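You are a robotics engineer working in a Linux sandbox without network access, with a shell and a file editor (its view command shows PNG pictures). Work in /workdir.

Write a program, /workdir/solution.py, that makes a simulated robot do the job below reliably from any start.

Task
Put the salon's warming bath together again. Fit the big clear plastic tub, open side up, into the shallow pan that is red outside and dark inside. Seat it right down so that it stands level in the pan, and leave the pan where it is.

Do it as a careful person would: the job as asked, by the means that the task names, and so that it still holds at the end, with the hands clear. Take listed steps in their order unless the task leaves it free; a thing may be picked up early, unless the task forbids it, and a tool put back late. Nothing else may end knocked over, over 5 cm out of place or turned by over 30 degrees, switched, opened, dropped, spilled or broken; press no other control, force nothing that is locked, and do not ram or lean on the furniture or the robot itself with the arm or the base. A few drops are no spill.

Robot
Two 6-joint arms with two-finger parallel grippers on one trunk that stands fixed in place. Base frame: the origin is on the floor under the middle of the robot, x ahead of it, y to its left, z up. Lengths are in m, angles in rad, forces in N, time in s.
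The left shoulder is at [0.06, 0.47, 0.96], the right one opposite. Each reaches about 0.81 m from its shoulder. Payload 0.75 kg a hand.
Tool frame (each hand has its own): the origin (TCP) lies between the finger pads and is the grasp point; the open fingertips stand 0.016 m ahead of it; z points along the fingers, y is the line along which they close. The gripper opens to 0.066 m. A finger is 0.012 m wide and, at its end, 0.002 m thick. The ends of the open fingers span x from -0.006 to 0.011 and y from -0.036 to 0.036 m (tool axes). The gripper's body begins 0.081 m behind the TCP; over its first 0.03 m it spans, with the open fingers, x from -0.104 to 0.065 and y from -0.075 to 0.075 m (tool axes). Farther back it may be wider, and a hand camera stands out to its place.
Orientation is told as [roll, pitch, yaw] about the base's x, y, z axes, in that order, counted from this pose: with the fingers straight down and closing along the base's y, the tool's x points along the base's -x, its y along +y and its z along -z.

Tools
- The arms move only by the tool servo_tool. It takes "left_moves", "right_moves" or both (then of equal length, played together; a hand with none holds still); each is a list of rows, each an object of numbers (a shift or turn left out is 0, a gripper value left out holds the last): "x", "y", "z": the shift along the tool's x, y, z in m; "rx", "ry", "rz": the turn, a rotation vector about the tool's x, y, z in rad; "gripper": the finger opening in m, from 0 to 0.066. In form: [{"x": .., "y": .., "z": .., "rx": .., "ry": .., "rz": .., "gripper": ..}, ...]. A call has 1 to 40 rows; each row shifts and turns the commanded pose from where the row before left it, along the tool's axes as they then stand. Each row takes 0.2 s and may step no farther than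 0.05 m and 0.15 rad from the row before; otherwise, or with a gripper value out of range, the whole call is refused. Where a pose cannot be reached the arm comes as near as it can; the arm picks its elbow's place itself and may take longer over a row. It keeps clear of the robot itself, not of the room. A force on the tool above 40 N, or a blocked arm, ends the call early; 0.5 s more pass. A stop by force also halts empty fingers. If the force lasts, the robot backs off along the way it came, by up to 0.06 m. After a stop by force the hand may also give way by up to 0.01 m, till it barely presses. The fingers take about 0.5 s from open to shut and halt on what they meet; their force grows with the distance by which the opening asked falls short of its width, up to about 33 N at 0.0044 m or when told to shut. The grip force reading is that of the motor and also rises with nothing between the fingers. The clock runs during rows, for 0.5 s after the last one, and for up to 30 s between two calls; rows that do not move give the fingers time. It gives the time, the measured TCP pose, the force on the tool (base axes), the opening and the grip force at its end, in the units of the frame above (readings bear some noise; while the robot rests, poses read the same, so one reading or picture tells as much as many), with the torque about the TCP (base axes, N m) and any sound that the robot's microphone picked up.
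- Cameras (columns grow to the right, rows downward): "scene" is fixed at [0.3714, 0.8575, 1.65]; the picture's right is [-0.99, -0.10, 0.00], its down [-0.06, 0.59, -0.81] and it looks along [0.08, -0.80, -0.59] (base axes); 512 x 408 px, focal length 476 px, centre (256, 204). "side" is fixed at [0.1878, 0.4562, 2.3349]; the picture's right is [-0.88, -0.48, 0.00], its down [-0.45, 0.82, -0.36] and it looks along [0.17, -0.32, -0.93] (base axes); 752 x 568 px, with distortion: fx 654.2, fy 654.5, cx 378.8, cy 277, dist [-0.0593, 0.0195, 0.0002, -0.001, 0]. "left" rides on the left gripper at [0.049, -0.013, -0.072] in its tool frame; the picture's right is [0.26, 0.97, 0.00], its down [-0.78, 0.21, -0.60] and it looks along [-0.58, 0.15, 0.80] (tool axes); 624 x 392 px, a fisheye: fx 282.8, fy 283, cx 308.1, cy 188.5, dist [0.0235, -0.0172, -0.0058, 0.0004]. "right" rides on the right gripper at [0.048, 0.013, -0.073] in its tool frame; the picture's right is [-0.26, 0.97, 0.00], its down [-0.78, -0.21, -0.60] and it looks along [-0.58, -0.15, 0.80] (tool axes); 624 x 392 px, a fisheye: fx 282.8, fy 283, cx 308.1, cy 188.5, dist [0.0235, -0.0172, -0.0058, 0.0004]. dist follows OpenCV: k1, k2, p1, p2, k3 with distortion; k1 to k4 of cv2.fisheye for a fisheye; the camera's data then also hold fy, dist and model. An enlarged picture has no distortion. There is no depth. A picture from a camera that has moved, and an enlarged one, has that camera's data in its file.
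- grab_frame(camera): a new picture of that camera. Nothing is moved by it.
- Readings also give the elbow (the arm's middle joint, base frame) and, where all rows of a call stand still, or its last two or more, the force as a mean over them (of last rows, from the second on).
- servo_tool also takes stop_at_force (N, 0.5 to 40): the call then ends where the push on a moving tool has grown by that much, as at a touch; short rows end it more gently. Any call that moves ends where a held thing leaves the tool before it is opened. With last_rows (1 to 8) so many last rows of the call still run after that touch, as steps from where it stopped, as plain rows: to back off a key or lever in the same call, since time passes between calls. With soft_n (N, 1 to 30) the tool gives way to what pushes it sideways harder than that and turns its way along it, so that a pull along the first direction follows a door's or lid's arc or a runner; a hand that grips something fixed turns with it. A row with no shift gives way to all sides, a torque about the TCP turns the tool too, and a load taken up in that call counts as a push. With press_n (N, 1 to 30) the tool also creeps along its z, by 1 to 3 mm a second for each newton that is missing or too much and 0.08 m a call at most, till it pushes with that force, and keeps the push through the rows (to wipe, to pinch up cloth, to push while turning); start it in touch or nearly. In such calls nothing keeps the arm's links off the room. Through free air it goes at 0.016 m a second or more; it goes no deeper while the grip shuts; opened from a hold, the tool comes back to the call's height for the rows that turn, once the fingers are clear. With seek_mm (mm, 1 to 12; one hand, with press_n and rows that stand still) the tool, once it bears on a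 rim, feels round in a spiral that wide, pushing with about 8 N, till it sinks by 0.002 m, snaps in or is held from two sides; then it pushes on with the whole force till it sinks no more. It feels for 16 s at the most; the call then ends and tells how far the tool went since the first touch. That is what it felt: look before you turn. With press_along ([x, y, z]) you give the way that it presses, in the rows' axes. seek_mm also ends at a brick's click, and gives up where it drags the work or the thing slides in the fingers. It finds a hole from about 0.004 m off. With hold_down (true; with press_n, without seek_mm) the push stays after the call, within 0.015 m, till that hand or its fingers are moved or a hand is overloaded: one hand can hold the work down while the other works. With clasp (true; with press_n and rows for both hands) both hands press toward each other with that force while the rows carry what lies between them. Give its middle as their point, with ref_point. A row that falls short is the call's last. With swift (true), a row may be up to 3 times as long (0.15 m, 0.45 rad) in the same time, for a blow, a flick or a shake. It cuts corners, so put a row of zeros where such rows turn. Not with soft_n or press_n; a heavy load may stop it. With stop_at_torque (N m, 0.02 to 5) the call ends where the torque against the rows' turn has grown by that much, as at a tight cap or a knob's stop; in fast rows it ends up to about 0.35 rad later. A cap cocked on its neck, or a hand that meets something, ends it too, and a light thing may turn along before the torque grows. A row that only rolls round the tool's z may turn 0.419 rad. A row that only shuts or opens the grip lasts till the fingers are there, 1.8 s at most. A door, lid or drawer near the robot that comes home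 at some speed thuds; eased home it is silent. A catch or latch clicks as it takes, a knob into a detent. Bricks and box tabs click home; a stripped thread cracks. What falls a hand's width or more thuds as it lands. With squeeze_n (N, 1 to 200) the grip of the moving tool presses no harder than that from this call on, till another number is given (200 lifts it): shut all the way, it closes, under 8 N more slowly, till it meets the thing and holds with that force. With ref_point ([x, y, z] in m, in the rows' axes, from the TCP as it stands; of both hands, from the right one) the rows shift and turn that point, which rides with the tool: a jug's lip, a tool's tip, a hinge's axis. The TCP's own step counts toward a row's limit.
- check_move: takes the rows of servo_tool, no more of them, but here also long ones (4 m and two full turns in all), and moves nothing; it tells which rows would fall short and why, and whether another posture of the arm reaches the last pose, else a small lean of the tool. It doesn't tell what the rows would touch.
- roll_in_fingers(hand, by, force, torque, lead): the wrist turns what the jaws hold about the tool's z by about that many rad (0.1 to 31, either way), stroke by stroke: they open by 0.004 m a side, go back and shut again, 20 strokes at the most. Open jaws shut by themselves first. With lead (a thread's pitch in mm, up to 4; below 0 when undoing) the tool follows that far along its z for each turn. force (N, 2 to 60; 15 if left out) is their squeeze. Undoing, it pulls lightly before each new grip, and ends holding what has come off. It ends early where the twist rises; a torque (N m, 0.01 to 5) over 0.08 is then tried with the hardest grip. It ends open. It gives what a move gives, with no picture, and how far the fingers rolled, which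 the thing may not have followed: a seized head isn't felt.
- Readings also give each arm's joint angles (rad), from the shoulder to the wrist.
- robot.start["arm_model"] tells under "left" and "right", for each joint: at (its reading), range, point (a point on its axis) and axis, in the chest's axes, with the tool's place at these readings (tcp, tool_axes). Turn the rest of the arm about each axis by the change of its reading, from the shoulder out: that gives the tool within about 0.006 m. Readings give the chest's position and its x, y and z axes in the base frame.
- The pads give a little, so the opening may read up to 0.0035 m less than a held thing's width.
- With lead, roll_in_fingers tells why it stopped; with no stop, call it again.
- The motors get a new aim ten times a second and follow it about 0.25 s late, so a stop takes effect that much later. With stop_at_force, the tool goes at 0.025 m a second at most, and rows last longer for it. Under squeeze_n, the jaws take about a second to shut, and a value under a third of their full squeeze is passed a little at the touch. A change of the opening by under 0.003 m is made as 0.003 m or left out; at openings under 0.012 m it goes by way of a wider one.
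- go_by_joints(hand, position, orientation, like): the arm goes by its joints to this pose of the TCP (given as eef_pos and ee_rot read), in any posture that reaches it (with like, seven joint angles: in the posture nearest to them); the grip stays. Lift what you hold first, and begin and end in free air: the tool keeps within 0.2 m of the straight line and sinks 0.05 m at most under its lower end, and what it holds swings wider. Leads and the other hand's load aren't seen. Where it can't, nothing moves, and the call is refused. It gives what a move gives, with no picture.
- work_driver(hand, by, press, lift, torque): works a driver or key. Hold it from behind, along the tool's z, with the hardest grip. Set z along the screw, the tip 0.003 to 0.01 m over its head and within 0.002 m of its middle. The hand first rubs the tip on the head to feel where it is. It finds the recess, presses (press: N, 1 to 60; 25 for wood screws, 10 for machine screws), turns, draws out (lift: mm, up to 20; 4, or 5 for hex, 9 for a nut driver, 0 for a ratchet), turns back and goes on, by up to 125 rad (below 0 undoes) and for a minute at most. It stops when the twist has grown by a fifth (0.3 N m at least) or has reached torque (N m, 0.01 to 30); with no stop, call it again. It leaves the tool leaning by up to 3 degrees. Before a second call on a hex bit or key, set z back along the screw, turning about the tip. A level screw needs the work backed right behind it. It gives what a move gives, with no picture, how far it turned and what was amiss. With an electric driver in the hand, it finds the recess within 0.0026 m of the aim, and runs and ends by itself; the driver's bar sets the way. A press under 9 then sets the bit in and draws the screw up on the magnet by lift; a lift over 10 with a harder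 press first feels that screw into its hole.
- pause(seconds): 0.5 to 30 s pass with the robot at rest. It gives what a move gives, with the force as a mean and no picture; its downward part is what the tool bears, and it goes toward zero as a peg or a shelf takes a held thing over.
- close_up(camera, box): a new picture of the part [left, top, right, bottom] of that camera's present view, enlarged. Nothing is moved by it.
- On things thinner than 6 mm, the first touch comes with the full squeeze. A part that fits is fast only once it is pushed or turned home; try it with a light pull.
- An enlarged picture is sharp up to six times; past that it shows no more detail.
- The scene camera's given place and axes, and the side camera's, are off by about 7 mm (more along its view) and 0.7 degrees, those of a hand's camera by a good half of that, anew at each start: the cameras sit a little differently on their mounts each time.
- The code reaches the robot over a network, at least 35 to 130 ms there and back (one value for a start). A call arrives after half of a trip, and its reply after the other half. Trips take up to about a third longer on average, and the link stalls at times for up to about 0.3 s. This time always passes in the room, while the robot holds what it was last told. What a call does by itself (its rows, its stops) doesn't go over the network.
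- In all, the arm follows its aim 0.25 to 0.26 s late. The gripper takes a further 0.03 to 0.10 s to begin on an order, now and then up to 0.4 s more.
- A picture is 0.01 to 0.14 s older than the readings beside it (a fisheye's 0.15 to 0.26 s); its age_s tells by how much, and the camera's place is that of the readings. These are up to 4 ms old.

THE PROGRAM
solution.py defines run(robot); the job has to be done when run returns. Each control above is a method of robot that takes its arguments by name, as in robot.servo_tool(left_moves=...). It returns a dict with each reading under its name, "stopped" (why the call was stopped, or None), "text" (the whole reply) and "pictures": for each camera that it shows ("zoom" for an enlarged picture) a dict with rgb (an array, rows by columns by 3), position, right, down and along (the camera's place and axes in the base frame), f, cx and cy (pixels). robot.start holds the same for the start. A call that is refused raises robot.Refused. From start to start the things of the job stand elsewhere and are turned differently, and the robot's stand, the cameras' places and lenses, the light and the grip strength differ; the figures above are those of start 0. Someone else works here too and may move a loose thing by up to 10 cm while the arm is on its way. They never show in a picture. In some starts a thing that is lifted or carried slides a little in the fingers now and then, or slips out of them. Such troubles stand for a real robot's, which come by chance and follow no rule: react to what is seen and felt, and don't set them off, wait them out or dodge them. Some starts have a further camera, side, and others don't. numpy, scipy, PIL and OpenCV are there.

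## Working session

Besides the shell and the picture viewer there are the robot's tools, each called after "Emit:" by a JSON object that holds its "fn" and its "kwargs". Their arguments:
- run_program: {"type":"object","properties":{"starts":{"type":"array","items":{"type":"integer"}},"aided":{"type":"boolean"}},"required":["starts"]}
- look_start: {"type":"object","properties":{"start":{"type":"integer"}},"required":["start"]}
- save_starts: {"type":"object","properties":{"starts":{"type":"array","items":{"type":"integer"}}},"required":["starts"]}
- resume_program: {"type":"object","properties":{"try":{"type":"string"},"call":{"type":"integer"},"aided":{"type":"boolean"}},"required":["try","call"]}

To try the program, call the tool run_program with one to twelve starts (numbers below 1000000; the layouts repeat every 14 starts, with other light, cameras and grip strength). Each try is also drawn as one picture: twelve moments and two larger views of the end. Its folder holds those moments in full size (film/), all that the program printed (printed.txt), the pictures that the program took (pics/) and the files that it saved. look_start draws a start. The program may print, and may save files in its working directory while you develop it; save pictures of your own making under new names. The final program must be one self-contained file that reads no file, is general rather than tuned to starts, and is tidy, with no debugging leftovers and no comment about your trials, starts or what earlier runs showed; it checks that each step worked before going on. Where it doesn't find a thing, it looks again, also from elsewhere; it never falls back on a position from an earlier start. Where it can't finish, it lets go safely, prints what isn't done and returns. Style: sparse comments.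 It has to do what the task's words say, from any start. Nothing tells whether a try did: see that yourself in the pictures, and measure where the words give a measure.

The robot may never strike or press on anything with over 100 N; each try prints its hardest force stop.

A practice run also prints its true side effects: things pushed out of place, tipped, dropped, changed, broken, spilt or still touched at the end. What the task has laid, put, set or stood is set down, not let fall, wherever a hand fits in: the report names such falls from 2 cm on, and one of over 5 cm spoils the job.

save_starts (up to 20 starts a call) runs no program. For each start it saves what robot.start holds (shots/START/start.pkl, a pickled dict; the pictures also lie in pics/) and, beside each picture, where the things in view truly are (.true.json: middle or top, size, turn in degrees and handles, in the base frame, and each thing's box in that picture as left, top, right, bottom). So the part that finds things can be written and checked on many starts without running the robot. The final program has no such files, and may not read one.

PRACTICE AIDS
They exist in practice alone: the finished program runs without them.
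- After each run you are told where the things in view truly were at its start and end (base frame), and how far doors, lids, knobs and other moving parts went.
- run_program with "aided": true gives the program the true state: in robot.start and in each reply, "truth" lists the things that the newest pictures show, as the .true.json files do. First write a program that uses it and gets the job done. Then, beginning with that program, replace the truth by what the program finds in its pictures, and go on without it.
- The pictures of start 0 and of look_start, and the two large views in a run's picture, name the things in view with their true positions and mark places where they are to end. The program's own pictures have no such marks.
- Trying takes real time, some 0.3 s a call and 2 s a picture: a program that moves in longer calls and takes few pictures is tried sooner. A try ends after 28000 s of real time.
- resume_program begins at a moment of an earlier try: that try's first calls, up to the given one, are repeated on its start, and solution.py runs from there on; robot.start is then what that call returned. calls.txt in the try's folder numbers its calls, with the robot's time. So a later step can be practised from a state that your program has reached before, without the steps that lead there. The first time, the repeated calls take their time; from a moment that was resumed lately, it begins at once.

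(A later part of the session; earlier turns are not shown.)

Emit:
{"fn": "run_program", "kwargs": {"starts": [3,15,18,12,16,25], "aided": true}}

```text
start 3: the program ran to its end; ended at 102 s after 118 calls; force stops 0; side effects: none; picture: runs/006_start3/film.png
truly, at the start (base frame, m): clear plastic tub middle [0.424, 0.296, 0.966], turned 2.0 degrees; red pan top [0.744, -0.213, 0.909], turned 171.0 degrees
truly, at the end (base frame, m): clear plastic tub middle [0.738, -0.216, 0.97], turned -73.0 degrees; red pan top [0.744, -0.213, 0.909], turned 178.0 degrees; red pan middle [0.667, -0.21, 0.944], turned 178.0 degrees; sea kelp wash flip cap middle [0.954, -0.208, 1.117], turned to -0.0 degrees (shut 0.0, open 130.0); sea kelp wash bottle middle [0.955, -0.208, 1.008], turned -75.0 degrees; blonde wig middle [0.723, 0.299, 1.031], turned -105.0 degrees; scalp brush middle [0.75, 0.03, 0.934], turned -90.0 degrees; left spray hose middle [0.831, -0.48, 0.807]; white cabinet drawer middle [0.786, -0.059, 0.788], slid to 0.0 (shut 0.0, open 0.24); black tint brush middle [0.619, 0.575, 0.908], turned -86.0 degrees
truly, parts that move: top perm drawer slides from 0 (shut) to 352 (open) mm: 0 at the start, 0 to 0 on the way, 0 at the end; sea kelp wash flip cap turns from 0 (shut) to 130 (open) degrees: -0 at the start, -0 to -0 on the way, -0 at the end; white cabinet drawer slides from 0 (shut) to 240 (open) mm: 0 at the start, 0 to 0 on the way, 0 at the end

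   open: [ 0.748 -0.215  0.97 ] tilt 0 yaw -69.0 z [0.909, 1.032] panmove [-3. 11.] rel [  7. -13.  61.] inhand [ -4. -86.  68.] open 0.0402 handtilt 25.8
   away: [ 0.748 -0.215  0.97 ] tilt 0 yaw -69.0 z [0.909, 1.032] panmove [-3. 11.] rel [  7. -13.  61.]
   up: [ 0.748 -0.216  1.   ] tilt 0 yaw -70.0 z [0.938, 1.062] panmove [-3. 11.] rel [  7. -14.  91.] inhand [  2. -80.  76.] open 0.0043 handtilt 24.7
== off -0.02 0
   lean 1.0
right go [ 0.625 -0.256  1.035] ik 0.0 err [[4.0, 1.0, -20.0], [-1.0, -0.0, -4.0], [-1.0, -0.0, -1.0]] [-0.   0.4 -0. ] F [ 1.4  1.5 -6.9] q [ 0.36  0.61  0.82 -0.    1.26 -1.57] open 0.0043 
   low: [ 0.723 -0.219  1.001] tilt 1 yaw -69.0 z [0.938, 1.065] panmove [-3. 11.] rel [-18. -17.  92.] inhand [  0. -81.  76.] open 0.0043 handtilt 25.6
   lean 0.0
right go [ 0.627 -0.257  1.005] ik 0.0 err [[0.0, 2.0, 6.0], [-1.0, 1.0, 7.0]] [ 0.2 -0.6  0.1] F [-13.8  -4.9  -9.8] q [ 0.36  0.6   0.9  -0.    1.19 -1.57] open 0.0043 
   down: [ 0.724 -0.218  0.979] tilt 1 yaw -69.0 z [0.916, 1.043] panmove [-4.  9.] rel [-16. -14.  70.] inhand [ -0. -80.  76.] open 0.0043 handtilt 25.6
   open: [ 0.73  -0.214  0.97 ] tilt 0 yaw -69.0 z [0.909, 1.032] panmove [-4.  9.] rel [-10. -10.  61.] inhand [ -5. -82.  87.] open 0.0404 handtilt 25.7
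   away: [ 0.73  -0.214  0.97 ] tilt 0 yaw -69.0 z [0.909, 1.032] panmove [-4.  9.] rel [-10. -10.  61.]
   up: [ 0.73  -0.216  1.005] tilt 1 yaw -69.0 z [0.941, 1.069] panmove [-4.  9.] rel [-10. -12.  96.] inhand [  2. -82.  72.] open 0.0039 handtilt 25.1
== off 0 -0.032
   lean 4.0
right go [ 0.651 -0.28   1.029] ik 0.0 err [[2.0, 10.0, -15.0], [1.0, -1.0, -5.0], [0.0, -2.0, -3.0]] [-0.1  0.3 -0.2] F [22.3  8.4  2.3] q [ 0.3   0.64  0.81  0.03  1.19 -1.63] open 0.0039 
   low: [ 0.751 -0.246  1.002] tilt 5 yaw -69.0 z [0.93, 1.073] panmove [1. 0.] rel [  6. -33.  93.] inhand [  1. -82.  72.] open 0.0039 handtilt 28.7
   lean 2.0
right go [ 0.654 -0.28   1.   ] ik 0.0 err [[-2.0, -2.0, 22.0], [-1.0, -2.0, 8.0]] [ 0.1 -0.7 -0.3] F [-15.9  -3.8  -2.4] q [ 0.3   0.66  0.83  0.02  1.17 -1.63] open 0.0039 
   down: [ 0.753 -0.245  0.982] tilt 4 yaw -69.0 z [0.913, 1.052] panmove [ 1. -1.] rel [  8. -31.  69.] inhand [  0. -82.  73.] open 0.0039 handtilt 27.7
   open: [ 0.741 -0.21   0.97 ] tilt 0 yaw -71.0 z [0.909, 1.032] panmove [0. 0.] rel [-3.  3. 61.] inhand [-38. -79.  80.] open 0.0399 handtilt 27.3
   away: [ 0.738 -0.216  0.97 ] tilt 0 yaw -73.0 z [0.909, 1.032] panmove [0. 0.] rel [-6. -3. 61.]

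start 15: the program ran to its end; ended at 78 s after 97 calls; force stops 0; side effects: none; picture: runs/006_start15/film.png
truly, at the start (base frame, m): clear plastic tub middle [0.43, -0.171, 0.966], turned 43.0 degrees; red pan top [0.346, -0.68, 0.909], turned 160.0 degrees; scalp brush middle [0.516, -0.544, 0.934], turned -135.0 degrees; blonde wig middle [0.687, -0.335, 1.031], turned -150.0 degrees; red pan middle [0.273, -0.654, 0.944], turned 160.0 degrees
truly, at the end (base frame, m): clear plastic tub middle [0.359, -0.666, 0.97], turned 6.0 degrees; red pan top [0.348, -0.679, 0.909], turned 161.0 degrees; red pan middle [0.275, -0.653, 0.944], turned 161.0 degrees; scalp brush middle [0.516, -0.544, 0.934], turned -135.0 degrees; sea kelp wash flip cap middle [0.492, -0.857, 1.117], turned to -0.0 degrees (shut 0.0, open 130.0); white cabinet drawer middle [0.479, -0.632, 0.788], slid to 0.0 (shut 0.0, open 0.24); sea kelp wash bottle middle [0.493, -0.858, 1.008], turned -120.0 degrees
truly, parts that move: top perm drawer slides from 0 (shut) to 352 (open) mm: 0 at the start, 0 to 0 on the way, 0 at the end; white cabinet drawer slides from 0 (shut) to 240 (open) mm: 0 at the start, 0 to 0 on the way, 0 at the end; sea kelp wash flip cap turns from 0 (shut) to 130 (open) degrees: -0 at the start, -0 to -0 on the way, -0 at the end
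1  0.984] tilt 13 yaw 0.0 z [0.892, 1.076] panmove [1. 0.] rel [ 4. -1. 75.] inhand [ 20. -85.  63.] open 0.0049 handtilt 26.5
   open: [ 0.348 -0.685  0.971] tilt 0 yaw -3.0 z [0.909, 1.033] panmove [1. 0.] rel [ 1. -5. 62.] inhand [ 23. -89.  64.] open 0.0403 handtilt 24.3
   away: [ 0.348 -0.679  0.97 ] tilt 0 yaw 0.0 z [0.909, 1.032] panmove [1. 0.] rel [ 1.  1. 61.]
   up: [ 0.351 -0.669  0.997] tilt 1 yaw 6.0 z [0.932, 1.062] panmove [1. 0.] rel [ 4. 11. 88.] inhand [-10. -76.  77.] open 0.0046 handtilt 24.6
== off 0 0.017
   lean 0.0
right go [ 0.269 -0.614  1.038] ik 0.1 err [[-1.0, -0.0, 3.0], [0.0, -1.0, 3.0], [1.0, 0.0, 4.0]] [-0.2 -0.7 -0. ] F [ 0.5  1.4 -0.3] q [-0.59 -0.64  2.26 -0.02  1.07 -1.52] open 0.0046 
   low: [ 0.358 -0.666  1.005] tilt 1 yaw 6.0 z [0.941, 1.068] panmove [1. 0.] rel [11. 14. 96.] inhand [-10. -76.  77.] open 0.0046 handtilt 25.7
   lean 0.0
right go [ 0.268 -0.615  1.008] ik 0.0 err [[-1.0, 0.0, 2.0], [-0.0, -0.0, 1.0]] [-0.  -0.2  0.2] F [1.2 0.3 8.2] q [-0.6  -0.63  2.36 -0.02  0.97 -1.53] open 0.0046 
   down: [ 0.357 -0.666  0.972] tilt 1 yaw 6.0 z [0.908, 1.035] panmove [1. 0.] rel [10. 14. 63.] inhand [-11. -76.  77.] open 0.0046 handtilt 25.2
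   open: [ 0.356 -0.666  0.97 ] tilt 0 yaw 6.0 z [0.909, 1.032] panmove [1. 0.] rel [ 9. 14. 61.] inhand [-10. -75.  78.] open 0.0395 handtilt 25.2
   away: [ 0.356 -0.666  0.97 ] tilt 0 yaw 6.0 z [0.909, 1.032] panmove [1. 0.] rel [ 9. 14. 61.]
   up: [ 0.353 -0.666  0.995] tilt 2 yaw 6.0 z [0.929, 1.061] panmove [1. 0.] rel [ 6. 14. 86.] inhand [  1. -77.  78.] open 0.0049 handtilt 24.3
== off 0 0.025
   lean 0.0
right go [ 0.279 -0.598  1.039] ik 0.3 err [[-1.0, 0.0, 1.0]] [-0.1 -0.   0.4] F [ 0.1 -2.3 -8.7] q [-0.48 -0.64  2.26 -0.07  1.08 -1.4 ] open 0.0049 
   low: [ 0.361 -0.659  1.002] tilt 1 yaw 7.0 z [0.938, 1.065] panmove [1. 0.] rel [14. 21. 93.] inhand [  1. -77.  78.] open 0.0049 handtilt 25.1
   lean 0.0
right go [ 0.278 -0.598  1.008] ik 0.0 err [[1.0, -2.0, 9.0], [0.0, -2.0, 3.0]] [-0.4 -0.5 -0.9] F [-3.9 -2.3  8.5] q [-0.48 -0.62  2.35 -0.09  0.97 -1.37] open 0.0049 
   down: [ 0.361 -0.664  0.975] tilt 0 yaw 5.0 z [0.912, 1.037] panmove [2. 1.] rel [13. 15. 66.] inhand [  1. -78.  77.] open 0.0049 handtilt 25.7
   open: [ 0.359 -0.666  0.97 ] tilt 0 yaw 6.0 z [0.909, 1.032] panmove [2. 1.] rel [11. 13. 61.] inhand [  7. -78.  80.] open 0.0399 handtilt 25.3
   away: [ 0.359 -0.666  0.97 ] tilt 0 yaw 6.0 z [0.909, 1.032] panmove [2. 1.] rel [11. 13. 61.]

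start 18: the program ran to its end; ended at 103 s after 116 calls; force stops 0; side effects: none; picture: runs/006_start18/film.png
truly, at the start (base frame, m): clear plastic tub middle [0.367, 0.366, 0.966], turned 92.0 degrees; red pan top [0.725, -0.16, 0.909], turned -92.0 degrees; blonde wig middle [0.673, 0.299, 1.031], turned -105.0 degrees
truly, at the end (base frame, m): clear plastic tub middle [0.733, -0.175, 0.97], turned 34.0 degrees; red pan top [0.725, -0.16, 0.909], turned -92.0 degrees; red pan middle [0.722, -0.238, 0.944], turned -92.0 degrees; sea kelp wash flip cap middle [0.904, -0.208, 1.117], turned to -0.0 degrees (shut 0.0, open 130.0); sea kelp wash bottle middle [0.905, -0.208, 1.008], turned -75.0 degrees; blonde wig middle [0.673, 0.299, 1.031], turned -105.0 degrees; scalp brush middle [0.7, 0.03, 0.934], turned -90.0 degrees; white cabinet drawer middle [0.736, -0.058, 0.788], slid to 0.0 (shut 0.0, open 0.24); left spray hose middle [0.781, -0.48, 0.807]; black tint brush middle [0.569, 0.575, 0.908], turned -86.0 degrees
truly, parts that move: top perm drawer slides from 0 (shut) to 352 (open) mm: 0 at the start, 0 to 0 on the way, 0 at the end; foil drawer slides from 0 (shut) to 352 (open) mm: 0 at the start, 0 to 0 on the way, 0 at the end; sea kelp wash flip cap turns from 0 (shut) to 130 (open) degrees: -0 at the start, -0 to -0 on the way, -0 at the end; white cabinet drawer slides from 0 (shut) to 240 (open) mm: 0 at the start, 0 to 0 on the way, 0 at the end
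 67.] inhand [ -5. -84.  70.] open 0.0062 handtilt 26.4
   open: [ 0.728 -0.16   0.97 ] tilt 0 yaw 26.0 z [0.909, 1.032] panmove [0. 0.] rel [ 3.  0. 61.] inhand [ -4. -87.  74.] open 0.0402 handtilt 26.0
   away: [ 0.728 -0.16   0.97 ] tilt 0 yaw 26.0 z [0.909, 1.032] panmove [0. 0.] rel [ 3.  0. 61.]
   up: [ 0.724 -0.153  1.003] tilt 3 yaw 31.0 z [0.935, 1.071] panmove [0. 0.] rel [-1.  7. 94.] inhand [ -7. -82.  75.] open 0.0068 handtilt 24.8
== off -0.02 0
   lean 1.0
right go [ 0.612 -0.22   1.033] ik 0.1 err [[2.0, 1.0, -22.0], [-0.0, -0.0, -1.0]] [ 0.  -0.  -0.2] F [25.3 11.   5.7] q [ 0.42  0.61  0.83  0.    1.25 -1.58] open 0.0068 
   low: [ 0.706 -0.169  1.001] tilt 3 yaw 31.0 z [0.93, 1.073] panmove [0. 0.] rel [-19.  -9.  92.] inhand [ -7. -82.  75.] open 0.0068 handtilt 26.0
   lean 0.0
right go [ 0.613 -0.22   1.004] ik 0.0 err [[-1.0, 0.0, 10.0], [-1.0, -0.0, 8.0]] [ 0.3 -0.7  0.2] F [-7.2 -2.6 -4.3] q [ 0.42  0.61  0.9   0.01  1.18 -1.59] open 0.0068 
   down: [ 0.705 -0.168  0.98 ] tilt 3 yaw 32.0 z [0.909, 1.051] panmove [0. 0.] rel [-20.  -8.  71.] inhand [ -7. -82.  75.] open 0.0068 handtilt 25.8
   open: [ 0.714 -0.169  0.97 ] tilt 0 yaw 32.0 z [0.909, 1.032] panmove [0. 0.] rel [-11.  -9.  61.] inhand [ -3. -84.  89.] open 0.0398 handtilt 25.8
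   away: [ 0.714 -0.169  0.97 ] tilt 0 yaw 32.0 z [0.909, 1.032] panmove [0. 0.] rel [-11.  -9.  61.]
   up: [ 0.71  -0.163  0.999] tilt 5 yaw 39.0 z [0.924, 1.073] panmove [0. 0.] rel [-15.  -3.  90.] inhand [ -8. -80.  76.] open 0.0047 handtilt 24.8
== off 0 -0.032
   lean 5.0
right go [ 0.639 -0.244  1.033] ik 0.1 err [[-0.0, 9.0, -21.0], [2.0, -5.0, -2.0], [1.0, -3.0, -2.0]] [-0.1  0.  -0.6] F [ 6.7  1.1 -4.7] q [ 0.36  0.63  0.82  0.04  1.17 -1.64] open 0.0047 
   low: [ 0.734 -0.195  1.004] tilt 7 yaw 39.0 z [0.922, 1.087] panmove [0. 0.] rel [  9. -35.  95.] inhand [ -8. -80.  77.] open 0.0047 handtilt 29.9
   lean 3.0
right go [ 0.643 -0.242  1.005] ik 0.0 err [[-2.0, -2.0, 26.0], [-3.0, 8.0, 4.0]] [ 0.4 -0.4  1.1] F [-13.   -2.2   0.7] q [ 0.37  0.66  0.83  0.04  1.16 -1.66] open 0.0047 
   down: [ 0.732 -0.18   0.98 ] tilt 6 yaw 40.0 z [0.901, 1.06] panmove [0. 0.] rel [  7. -20.  71.] inhand [ -8. -80.  76.] open 0.0047 handtilt 28.5
   open: [ 0.735 -0.173  0.97 ] tilt 0 yaw 35.0 z [0.909, 1.032] panmove [0. 0.] rel [ 10. -13.  61.] inhand [-20. -82.  85.] open 0.0396 handtilt 28.3
   away: [ 0.733 -0.175  0.97 ] tilt 0 yaw 34.0 z [0.909, 1.032] panmove [0. 0.] rel [  8. -15.  61.]

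start 12: the program ran to its end; ended at 123 s after 125 calls; force stops 0; side effects: none; picture: runs/006_start12/film.png
truly, at the start (base frame, m): clear plastic tub middle [0.381, 0.257, 0.966], turned 102.0 degrees; red pan top [0.725, -0.26, 0.909], turned -92.0 degrees; blonde wig middle [0.673, 0.199, 1.031], turned -105.0 degrees
truly, at the end (base frame, m): clear plastic tub middle [0.729, -0.276, 0.97], turned 58.0 degrees; red pan top [0.725, -0.26, 0.909], turned -92.0 degrees; red pan middle [0.722, -0.338, 0.944], turned -92.0 degrees; sea kelp wash flip cap middle [0.904, -0.308, 1.117], turned to -0.0 degrees (shut 0.0, open 130.0); sea kelp wash bottle middle [0.905, -0.308, 1.008], turned -75.0 degrees; scalp brush middle [0.7, -0.07, 0.934], turned -90.0 degrees; blonde wig middle [0.673, 0.199, 1.031], turned -105.0 degrees; white cabinet drawer middle [0.736, -0.159, 0.788], slid to 0.0 (shut 0.0, open 0.24); black tint brush middle [0.569, 0.475, 0.908], turned -86.0 degrees; left spray hose middle [0.78, -0.58, 0.807]; pink tint bowl middle [0.694, 0.427, 0.936], turned 110.0 degrees
truly, parts that move: top perm drawer slides from 0 (shut) to 352 (open) mm: 0 at the start, 0 to 0 on the way, 0 at the end; foil drawer slides from 0 (shut) to 352 (open) mm: 0 at the start, 0 to 0 on the way, 0 at the end; sea kelp wash flip cap turns from 0 (shut) to 130 (open) degrees: -0 at the start, -0 to -0 on the way, -0 at the end; white cabinet drawer slides from 0 (shut) to 240 (open) mm: 0 at the start, 0 to 0 on the way, 0 at the end
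 1. 68.] inhand [ -5. -88.  65.] open 0.0066 handtilt 25.8
   open: [ 0.729 -0.259  0.97 ] tilt 0 yaw 44.0 z [0.909, 1.032] panmove [0. 0.] rel [ 4.  1. 61.] inhand [ -4. -88.  72.] open 0.0405 handtilt 25.7
   away: [ 0.723 -0.261  0.97 ] tilt 0 yaw 45.0 z [0.909, 1.032] panmove [0. 0.] rel [-2. -1. 61.]
   up: [ 0.724 -0.256  1.006] tilt 3 yaw 48.0 z [0.937, 1.075] panmove [0. 0.] rel [-1.  4. 97.] inhand [ -4. -85.  72.] open 0.007 handtilt 24.8
== off -0.02 0
   lean 0.0
right go [ 0.604 -0.302  1.03 ] ik 0.0 err [[3.0, 2.0, -17.0], [-0.0, 0.0, -2.0], [-1.0, -0.0, -2.0]] [-0.1  0.2 -0. ] F [ 2.7  2.  -6.6] q [ 0.3   0.45  1.1   0.    1.16 -1.58] open 0.007 
   low: [ 0.704 -0.266  0.998] tilt 3 yaw 48.0 z [0.93, 1.066] panmove [0. 0.] rel [-21.  -6.  89.] inhand [ -5. -84.  72.] open 0.007 handtilt 24.8
   lean 0.0
right go [ 0.606 -0.303  1.   ] ik 0.0 err [[1.0, 0.0, 10.0], [0.0, 1.0, 4.0]] [ 0.5 -0.8  0.2] F [16.5  5.5  5.7] q [ 0.3   0.45  1.19  0.01  1.05 -1.58] open 0.007 
   down: [ 0.707 -0.265  0.976] tilt 4 yaw 48.0 z [0.904, 1.047] panmove [0. 0.] rel [-18.  -5.  67.] inhand [ -4. -85.  72.] open 0.007 handtilt 25.9
   open: [ 0.711 -0.265  0.97 ] tilt 0 yaw 47.0 z [0.909, 1.032] panmove [0. 0.] rel [-14.  -5.  61.] inhand [ -3. -86.  79.] open 0.04 handtilt 25.9
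   away: [ 0.711 -0.265  0.97 ] tilt 0 yaw 47.0 z [0.909, 1.032] panmove [0. 0.] rel [-14.  -5.  61.]
   up: [ 0.708 -0.255  1.   ] tilt 2 yaw 55.0 z [0.931, 1.068] panmove [0. 0.] rel [-17.   5.  91.] inhand [-11. -81.  77.] open 0.0057 handtilt 24.5
== off 0 -0.032
   lean 0.0
right go [ 0.636 -0.333  1.036] ik 0.1 err [[1.0, 0.0, 2.0], [1.0, -0.0, 2.0], [1.0, -0.0, 2.0]] [ 0.  -0.4  0.2] F [6.7 2.5 7.2] q [ 0.22  0.56  0.89  0.04  1.25 -1.66] open 0.0057 
   low: [ 0.736 -0.291  1.002] tilt 3 yaw 55.0 z [0.934, 1.071] panmove [0. 0.] rel [ 11. -31.  93.] inhand [-10. -81.  78.] open 0.0057 handtilt 25.4
   lean 0.0
right go [ 0.636 -0.332  1.007] ik 0.0 err [[0.0, 5.0, -2.0], [0.0, 4.0, -2.0]] [ 0.2 -0.   0.5] F [15.3  6.4  8. ] q [ 0.23  0.56  1.    0.04  1.15 -1.66] open 0.0057 
   down: [ 0.732 -0.278  0.973] tilt 2 yaw 58.0 z [0.906, 1.041] panmove [0. 0.] rel [  7. -18.  64.] inhand [-18. -82.  75.] open 0.0057 handtilt 25.1
   open: [ 0.732 -0.274  0.97 ] tilt 0 yaw 58.0 z [0.909, 1.032] panmove [0. 0.] rel [  7. -14.  61.] inhand [-21. -82.  78.] open 0.0398 handtilt 25.2
   away: [ 0.729 -0.276  0.97 ] tilt 0 yaw 58.0 z [0.909, 1.032] panmove [0. 0.] rel [  4. -16.  61.]

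start 16: the program ran to its end; ended at 174 s after 143 calls; force stops 0; side effects: none; picture: runs/006_start16/film.png
truly, at the start (base frame, m): clear plastic tub middle [0.381, 0.283, 0.966], turned -115.0 degrees; red pan top [0.689, -0.18, 0.909], turned 172.0 degrees; blonde wig middle [0.673, 0.299, 1.031], turned -105.0 degrees
truly, at the end (base frame, m): clear plastic tub middle [0.469, 0.291, 0.966], turned -114.0 degrees; red pan top [0.689, -0.18, 0.909], turned 172.0 degrees; left bowl tap knob middle [0.875, -0.728, 0.93], turned to 0.0 degrees (shut 0.0, open 90.0); left spray hose middle [0.781, -0.48, 0.807]; blonde wig middle [0.673, 0.299, 1.031], turned -105.0 degrees; left spray head middle [0.723, -0.619, 0.688], turned -90.0 degrees; shampoo pump middle [0.902, -0.912, 1.0], slid to -0.0 (shut 0.0, open 0.018); black tint brush middle [0.569, 0.575, 0.908], turned -86.0 degrees; red pan middle [0.612, -0.169, 0.944], turned 172.0 degrees
truly, parts that move: top perm drawer slides from 0 (shut) to 352 (open) mm: 0 at the start, 0 to 0 on the way, 0 at the end; sea kelp wash flip cap turns from 0 (shut) to 130 (open) degrees: -0 at the start, -0 to -0 on the way, -0 at the end; left bowl tap knob turns from 0 (shut) to 90 (open) degrees: 0 at the start, 0 to 0 on the way, 0 at the end; shampoo pump slides from 0 (shut) to 18 (open) mm: -0 at the start, -0 to -0 on the way, -0 at the end; white cabinet drawer slides from 0 (shut) to 240 (open) mm: 0 at the start, 0 to 0 on the way, 0 at the end
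0.469 0.291 0.966] tilt 0 yaw -114.0 z [0.905, 1.028] panmove [0. 0.] rel [-220.  471.   57.] inhand [-926. -134.  297.] open 0.04 handtilt 33.9
   away: [0.469 0.291 0.966] tilt 0 yaw -114.0 z [0.905, 1.028] panmove [0. 0.] rel [-220.  471.   57.]
   up: [0.469 0.291 0.966] tilt 0 yaw -114.0 z [0.905, 1.028] panmove [0. 0.] rel [-220.  471.   57.] inhand [-195. -124.   87.] open 0.0 handtilt 25.5
== off 0 0.017
   lean 0.0
right go [ 0.628 -0.405  1.027] ik 0.0 err [[-6.0, -3.0, 8.0], [-1.0, -2.0, -0.0], [0.0, -0.0, -1.0]] [-0.   0.1  0.1] F [-25.1  -2.1  -8.8] q [ 0.06  0.49  1.05  0.16  1.2  -1.97] open 0.0 
   low: [0.469 0.291 0.966] tilt 0 yaw -114.0 z [0.905, 1.028] panmove [0. 0.] rel [-220.  471.   57.] inhand [-698. -109.  117.] open 0.0 handtilt 24.9
   lean 20.0
right go [ 0.806 -0.876  0.998] ik 157.9 err [[-109.0, 284.0, 14.0], [-108.0, 276.0, 13.0]] [-4.8 10.4 -0. ] F [-2.7  1.1  3.5] q [-0.32  1.    0.21  0.39  1.48 -2.26] open 0.0 
   down: [0.469 0.291 0.966] tilt 0 yaw -114.0 z [0.905, 1.028] panmove [0. 0.] rel [-220.  471.   57.] inhand [-905. -113.  129.] open 0.0 handtilt 33.5
   open: [0.469 0.291 0.966] tilt 0 yaw -114.0 z [0.905, 1.028] panmove [0. 0.] rel [-220.  471.   57.] inhand [-905. -111.  131.] open 0.04 handtilt 33.8
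   away: [0.469 0.291 0.966] tilt 0 yaw -114.0 z [0.905, 1.028] panmove [0. 0.] rel [-220.  471.   57.]
   up: [0.469 0.291 0.966] tilt 0 yaw -114.0 z [0.905, 1.028] panmove [0. 0.] rel [-220.  471.   57.] inhand [-209. -115.   74.] open 0.0 handtilt 26.2
== off 0 0.025
   lean 0.0
right go [ 0.643 -0.404  1.019] ik 0.1 err [[-5.0, 1.0, 6.0], [0.0, -1.0, 1.0], [1.0, -1.0, -1.0]] [-0.1  0.2  0.1] F [-26.8  -3.1  -8.9] q [ 0.06  0.56  0.96  0.16  1.22 -1.97] open 0.0 
   low: [0.469 0.291 0.966] tilt 0 yaw -114.0 z [0.905, 1.028] panmove [0. 0.] rel [-220.  471.   57.] inhand [-705. -100.  103.] open 0.0 handtilt 24.8
   lean 20.0
right go [ 0.82  -0.868  0.995] ik 162.7 err [[-117.0, 300.0, 13.0], [-117.0, 292.0, 11.0]] [-5.4 11.4  0.2] F [-3.4  1.7  2.4] q [-0.27  1.    0.21  0.35  1.48 -2.23] open 0.0 
   down: [0.469 0.291 0.966] tilt 0 yaw -114.0 z [0.905, 1.028] panmove [0. 0.] rel [-220.  471.   57.] inhand [-885. -109.  115.] open 0.0 handtilt 32.4
   open: [0.469 0.291 0.966] tilt 0 yaw -114.0 z [0.905, 1.028] panmove [0. 0.] rel [-220.  471.   57.] inhand [-886. -106.  118.] open 0.04 handtilt 32.5
   away: [0.469 0.291 0.966] tilt 0 yaw -114.0 z [0.905, 1.028] panmove [0. 0.] rel [-220.  471.   57.]

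start 25: the program ran to its end; ended at 112 s after 119 calls; force stops 0; side effects: none; picture: runs/006_start25/film.png
truly, at the start (base frame, m): clear plastic tub middle [0.381, 0.366, 0.966], turned -78.0 degrees; red pan top [0.725, -0.16, 0.909], turned -92.0 degrees; blonde wig middle [0.673, 0.299, 1.031], turned -105.0 degrees; top perm drawer middle [0.436, 0.312, 0.757], slid to 0.0 (shut 0.0, open 0.352)
truly, at the end (base frame, m): clear plastic tub middle [0.709, -0.17, 0.97], turned -169.0 degrees; red pan top [0.721, -0.161, 0.909], turned -92.0 degrees; red pan middle [0.719, -0.239, 0.944], turned -92.0 degrees; blonde wig middle [0.673, 0.299, 1.031], turned -105.0 degrees; sea kelp wash flip cap middle [0.904, -0.208, 1.117], turned to -0.0 degrees (shut 0.0, open 130.0); scalp brush middle [0.7, 0.03, 0.934], turned -90.0 degrees; sea kelp wash bottle middle [0.905, -0.208, 1.008], turned -75.0 degrees; white cabinet drawer middle [0.736, -0.059, 0.788], slid to 0.0 (shut 0.0, open 0.24); black tint brush middle [0.569, 0.575, 0.908], turned -86.0 degrees; left spray hose middle [0.781, -0.48, 0.807]
truly, parts that move: top perm drawer slides from 0 (shut) to 352 (open) mm: 0 at the start, 0 to 0 on the way, 0 at the end; sea kelp wash flip cap turns from 0 (shut) to 130 (open) degrees: -0 at the start, -0 to -0 on the way, -0 at the end; white cabinet drawer slides from 0 (shut) to 240 (open) mm: 0 at the start, 0 to 0 on the way, 0 at the end
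6 handtilt 28.1
   open: [ 0.722 -0.158  0.97 ] tilt 0 yaw -164.0 z [0.909, 1.032] panmove [0. 0.] rel [-3.  2. 61.] inhand [ 11. -71.  87.] open 0.0405 handtilt 28.1
   away: [ 0.722 -0.158  0.97 ] tilt 0 yaw -164.0 z [0.909, 1.032] panmove [0. 0.] rel [-3.  2. 61.]
   up: [ 0.722 -0.165  0.984] tilt 3 yaw -168.0 z [0.914, 1.054] panmove [0. 0.] rel [-3. -5. 75.] inhand [  5. -75.  78.] open 0.0048 handtilt 24.0
== off 0 -0.02
   lean 6.0
right go [ 0.63  -0.22   1.036] ik 0.0 err [[0.0, -0.0, -9.0], [-0.0, -0.0, -1.0], [-0.0, -0.0, 3.0]] [ 0.1 -0.3 -0. ] F [ -4.2  -1.8 -10.1] q [ 0.41  0.61  0.83  0.02  1.15 -1.6 ] open 0.0048 
   low: [ 0.729 -0.183  1.012] tilt 6 yaw -169.0 z [0.934, 1.09] panmove [0. 0.] rel [  4. -23. 103.] inhand [  8. -76.  78.] open 0.0048 handtilt 31.3
   lean 3.0
right go [ 0.633 -0.216  1.008] ik 0.0 err [[-1.0, -2.0, 24.0], [1.0, 2.0, 3.0]] [ 0.3 -0.3  0.2] F [4.9 1.7 6.6] q [ 0.42  0.68  0.79  0.01  1.18 -1.6 ] open 0.0048 
   down: [ 0.731 -0.177  0.977] tilt 3 yaw -169.0 z [0.907, 1.048] panmove [0. 0.] rel [  6. -17.  68.] inhand [  7. -76.  79.] open 0.0048 handtilt 28.4
   open: [ 0.732 -0.173  0.97 ] tilt 0 yaw -170.0 z [0.909, 1.032] panmove [0. 0.] rel [  7. -13.  61.] inhand [  4. -76.  84.] open 0.0399 handtilt 28.1
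   away: [ 0.732 -0.173  0.97 ] tilt 0 yaw -170.0 z [0.909, 1.032] panmove [0. 0.] rel [  7. -13.  61.]
   up: [ 0.728 -0.172  0.996] tilt 1 yaw -169.0 z [0.933, 1.06] panmove [0. 0.] rel [  3. -12.  87.] inhand [ -3. -76.  77.] open 0.0048 handtilt 24.9
== off -0.03 0
   lean 0.0
right go [ 0.607 -0.219  1.038] ik 0.0 err [[4.0, 0.0, -18.0], [-1.0, 0.0, -4.0], [-2.0, 0.0, -4.0]] [-0.1  0.9  0.2] F [ 6.8  2.4 -5.5] q [ 0.43  0.62  0.8   0.01  1.3  -1.58] open 0.0048 
   low: [ 0.697 -0.174  0.996] tilt 2 yaw -170.0 z [0.93, 1.062] panmove [-4. -1.] rel [-24. -13.  87.] inhand [ -1. -77.  77.] open 0.0048 handtilt 24.2
   lean 0.0
right go [ 0.605 -0.217  1.008] ik 0.0 err [[2.0, 1.0, 9.0], [1.0, 0.0, 7.0]] [ 0.5 -1.3 -0.2] F [26.5 11.   8.3] q [ 0.44  0.58  0.94 -0.    1.16 -1.57] open 0.0048 
   down: [ 0.701 -0.173  0.981] tilt 1 yaw -170.0 z [0.916, 1.047] panmove [-4. -1.] rel [-20. -12.  72.] inhand [  0. -78.  77.] open 0.0048 handtilt 26.4
   open: [ 0.709 -0.17   0.97 ] tilt 0 yaw -169.0 z [0.909, 1.032] panmove [-4. -1.] rel [-12.  -9.  61.] inhand [  2. -86.  86.] open 0.0399 handtilt 25.4
   away: [ 0.709 -0.17   0.97 ] tilt 0 yaw -169.0 z [0.909, 1.032] panmove [-4. -1.] rel [-12.  -9.  61.]
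```

```bash
cd /workdir; for n in 3 15 18 12 25 16; do echo "== $n"; grep -v -e ' go ' -e lean runs/006_start$n/printed.txt | sed -e 's/ z \[[^]]*\]//; s/handtilt/ht/' | head -$([ $n = 16 ] && echo 4 || echo 11) | cut -c1-150; done
```

```text
== 3
   start: [0.424 0.296 0.966] tilt 0 yaw 2.0 panmove [0. 0.] rel [-320.  509.   57.]
   shut: [0.423 0.294 0.967] tilt 1 yaw 1.0 panmove [0. 0.] rel [-321.  507.   58.] inhand [-1. 81. 76.] open 0.0065 ht 25.1
   up: [0.423 0.294 0.989] tilt 1 yaw 1.0 panmove [0. 0.] rel [-321.  507.   80.] inhand [-2. 80. 77.] open 0.0063 ht 24.4
   set: [0.322 0.172 0.966] tilt 0 yaw -23.0 panmove [0. 0.] rel [-422.  385.   57.] inhand [-7. 81. 75.] open 0.0655 ht 24.5
   before: [0.322 0.172 0.966] tilt 0 yaw -23.0 panmove [0. 0.] rel [-422.  385.   57.]
   shut: [0.32  0.172 0.967] tilt 1 yaw -21.0 panmove [0. 0.] rel [-424.  385.   58.] inhand [ -4. -81.  73.] open 0.0037 ht 24.7
   up: [0.32  0.173 1.001] tilt 1 yaw -22.0 panmove [0. 0.] rel [-424.  386.   92.] inhand [ -2. -81.  73.] open 0.0037 ht 25.0
   hover: [ 0.719 -0.219  1.06 ] tilt 7 yaw -69.0 panmove [-3. 11.] rel [-22. -17. 151.] inhand [ -5. -83.  66.] open 0.0032 ht 30.0
== off 0 0
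   low: [ 0.74  -0.212  1.006] tilt 6 yaw -69.0 panmove [-3. 11.] rel [ -1. -10.  97.] inhand [ -6. -83.  66.] open 0.0032 ht 29.1
   down: [ 0.745 -0.215  0.975] tilt 4 yaw -70.0 panmove [-3. 11.] rel [  4. -13.  66.] inhand [ -6. -84.  65.] open 0.0032 ht 26.3
== 15
   start: [ 0.43  -0.171  0.966] tilt 0 yaw 43.0 panmove [0. 0.] rel [ 84. 509.  57.]
   before: [ 0.43  -0.171  0.966] tilt 0 yaw 43.0 panmove [0. 0.] rel [ 84. 509.  57.]
   shut: [ 0.451 -0.184  0.982] tilt 15 yaw 74.0 panmove [0. 0.] rel [105. 496.  73.] inhand [ 23. -90.  66.] open 0.007 ht 25.8
   up: [ 0.445 -0.19   0.999] tilt 14 yaw 75.0 panmove [0. 0.] rel [ 99. 490.  90.] inhand [ 25. -81.  74.] open 0.0046 ht 24.7
   hover: [ 0.328 -0.663  1.053] tilt 13 yaw -1.0 panmove [0. 0.] rel [-18.  17. 144.] inhand [ 24. -82.  67.] open 0.0042 ht 24.9
== off 0 0
   low: [ 0.348 -0.678  0.998] tilt 13 yaw 0.0 panmove [0. 0.] rel [ 2.  2. 89.] inhand [ 21. -81.  67.] open 0.0042 ht 24.7
   down: [ 0.351 -0.681  0.984] tilt 13 yaw 0.0 panmove [1. 0.] rel [ 4. -1. 75.] inhand [ 20. -85.  63.] open 0.0049 ht 26.5
   open: [ 0.348 -0.685  0.971] tilt 0 yaw -3.0 panmove [1. 0.] rel [ 1. -5. 62.] inhand [ 23. -89.  64.] open 0.0403 ht 24.3
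   away: [ 0.348 -0.679  0.97 ] tilt 0 yaw 0.0 panmove [1. 0.] rel [ 1.  1. 61.]
   up: [ 0.351 -0.669  0.997] tilt 1 yaw 6.0 panmove [1. 0.] rel [ 4. 11. 88.] inhand [-10. -76.  77.] open 0.0046 ht 24.6
== 18
   start: [0.367 0.366 0.966] tilt 0 yaw 92.0 panmove [0. 0.] rel [-358.  526.   57.]
   shut: [0.371 0.371 0.968] tilt 2 yaw 96.0 panmove [0. 0.] rel [-354.  531.   59.] inhand [ 6. 81. 76.] open 0.0049 ht 24.9
   up: [0.368 0.373 0.99 ] tilt 2 yaw 96.0 panmove [0. 0.] rel [-357.  533.   81.] inhand [ 7. 79. 77.] open 0.0046 ht 24.8
   set: [0.333 0.179 0.966] tilt 0 yaw 67.0 panmove [0. 0.] rel [-392.  339.   57.] inhand [ 5. 78. 80.] open 0.066 ht 25.6
   before: [0.333 0.179 0.966] tilt 0 yaw 67.0 panmove [0. 0.] rel [-392.  339.   57.]
   shut: [0.332 0.182 0.969] tilt 2 yaw 68.0 panmove [0. 0.] rel [-393.  342.   60.] inhand [ -5. -86.  72.] open 0.0062 ht 24.2
   up: [0.33  0.183 1.001] tilt 3 yaw 69.0 panmove [0. 0.] rel [-395.  343.   92.] inhand [ -5. -86.  71.] open 0.0062 ht 24.8
   hover: [ 0.702 -0.17   1.05 ] tilt 7 yaw 26.0 panmove [0. 0.] rel [-23. -10. 141.] inhand [ -5. -85.  70.] open 0.0062 ht 29.0
== off 0 0
   low: [ 0.722 -0.162  1.003] tilt 7 yaw 26.0 panmove [0. 0.] rel [-3. -2. 94.] inhand [ -5. -85.  70.] open 0.0062 ht 29.0
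   down: [ 0.725 -0.161  0.976] tilt 4 yaw 26.0 panmove [0. 0.] rel [ 0. -1. 67.] inhand [ -5. -84.  70.] open 0.0062 ht 26.4
== 12
   start: [0.381 0.257 0.966] tilt 0 yaw 102.0 panmove [0. 0.] rel [-344.  517.   57.]
   shut: [0.383 0.258 0.968] tilt 1 yaw 104.0 panmove [0. 0.] rel [-342.  518.   59.] inhand [ 1. 82. 77.] open 0.0053 ht 24.9
   up: [0.383 0.257 0.994] tilt 2 yaw 105.0 panmove [0. 0.] rel [-342.  517.   85.] inhand [ 3. 81. 78.] open 0.0053 ht 25.3
   set: [0.331 0.172 0.966] tilt 0 yaw 90.0 panmove [0. 0.] rel [-394.  432.   57.] inhand [-1. 84. 79.] open 0.066 ht 24.9
   before: [0.331 0.172 0.966] tilt 0 yaw 90.0 panmove [0. 0.] rel [-394.  432.   57.]
   shut: [0.327 0.179 0.971] tilt 4 yaw 94.0 panmove [0. 0.] rel [-398.  439.   62.] inhand [ -7. -88.  71.] open 0.0066 ht 24.3
   up: [0.328 0.181 1.006] tilt 4 yaw 94.0 panmove [0. 0.] rel [-397.  441.   97.] inhand [ -7. -89.  71.] open 0.0066 ht 25.1
   hover: [ 0.703 -0.271  1.048] tilt 4 yaw 45.0 panmove [0. 0.] rel [-22. -11. 139.] inhand [ -2. -87.  66.] open 0.0066 ht 24.9
== off 0 0
   low: [ 0.725 -0.258  0.999] tilt 4 yaw 45.0 panmove [0. 0.] rel [ 0.  2. 90.] inhand [ -3. -87.  66.] open 0.0066 ht 24.9
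   down: [ 0.726 -0.259  0.977] tilt 6 yaw 45.0 panmove [0. 0.] rel [ 1.  1. 68.] inhand [ -5. -88.  65.] open 0.0066 ht 25.8
== 25
   start: [0.381 0.366 0.966] tilt 0 yaw -78.0 panmove [0. 0.] rel [-344.  526.   57.]
   shut: [0.38  0.359 0.969] tilt 3 yaw -83.0 panmove [0. 0.] rel [-345.  519.   60.] inhand [-6. 80. 75.] open 0.0042 ht 25.3
   up: [0.378 0.36  0.991] tilt 2 yaw -84.0 panmove [0. 0.] rel [-347.  520.   82.] inhand [-7. 79. 76.] open 0.0042 ht 24.6
   set: [0.325 0.177 0.966] tilt 0 yaw -113.0 panmove [0. 0.] rel [-400.  337.   57.] inhand [-3. 76. 77.] open 0.0657 ht 25.3
   before: [0.325 0.177 0.966] tilt 0 yaw -113.0 panmove [0. 0.] rel [-400.  337.   57.]
   shut: [0.338 0.172 0.971] tilt 4 yaw -122.0 panmove [0. 0.] rel [-387.  332.   62.] inhand [ 13. -79.  73.] open 0.0072 ht 25.7
   up: [0.333 0.164 0.988] tilt 4 yaw -122.0 panmove [0. 0.] rel [-392.  324.   79.] inhand [ 12. -71.  79.] open 0.0066 ht 24.3
   hover: [ 0.704 -0.172  1.054] tilt 5 yaw -164.0 panmove [0. 0.] rel [-21. -12. 145.] inhand [ 13. -73.  83.] open 0.0066 ht 32.2
== off 0 0
   low: [ 0.72  -0.164  0.997] tilt 4 yaw -165.0 panmove [0. 0.] rel [-5. -4. 88.] inhand [ 14. -73.  83.] open 0.0066 ht 30.2
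   down: [ 0.723 -0.16   0.974] tilt 3 yaw -164.0 panmove [0. 0.] rel [-2.  0. 65.] inhand [ 13. -74.  83.] open 0.0066 ht 28.1
== 16
   start: [0.381 0.283 0.966] tilt 0 yaw -115.0 panmove [0. 0.] rel [-308.  463.   57.]
   shut: [0.469 0.291 0.966] tilt 0 yaw -114.0 panmove [0. 0.] rel [-220.  471.   57.] inhand [ 52. 146. 108.] open 0.0 ht 24.8
   up: [0.469 0.291 0.966] tilt 0 yaw -114.0 panmove [0. 0.] rel [-220.  471.   57.] inhand [ 50. 136. 129.] open 0.0 ht 24.8
   set: [0.469 0.291 0.966] tilt 0 yaw -114.0 panmove [0. 0.] rel [-220.  471.   57.] inhand [180.  89.  81.] open 0.066 ht 24.8
```

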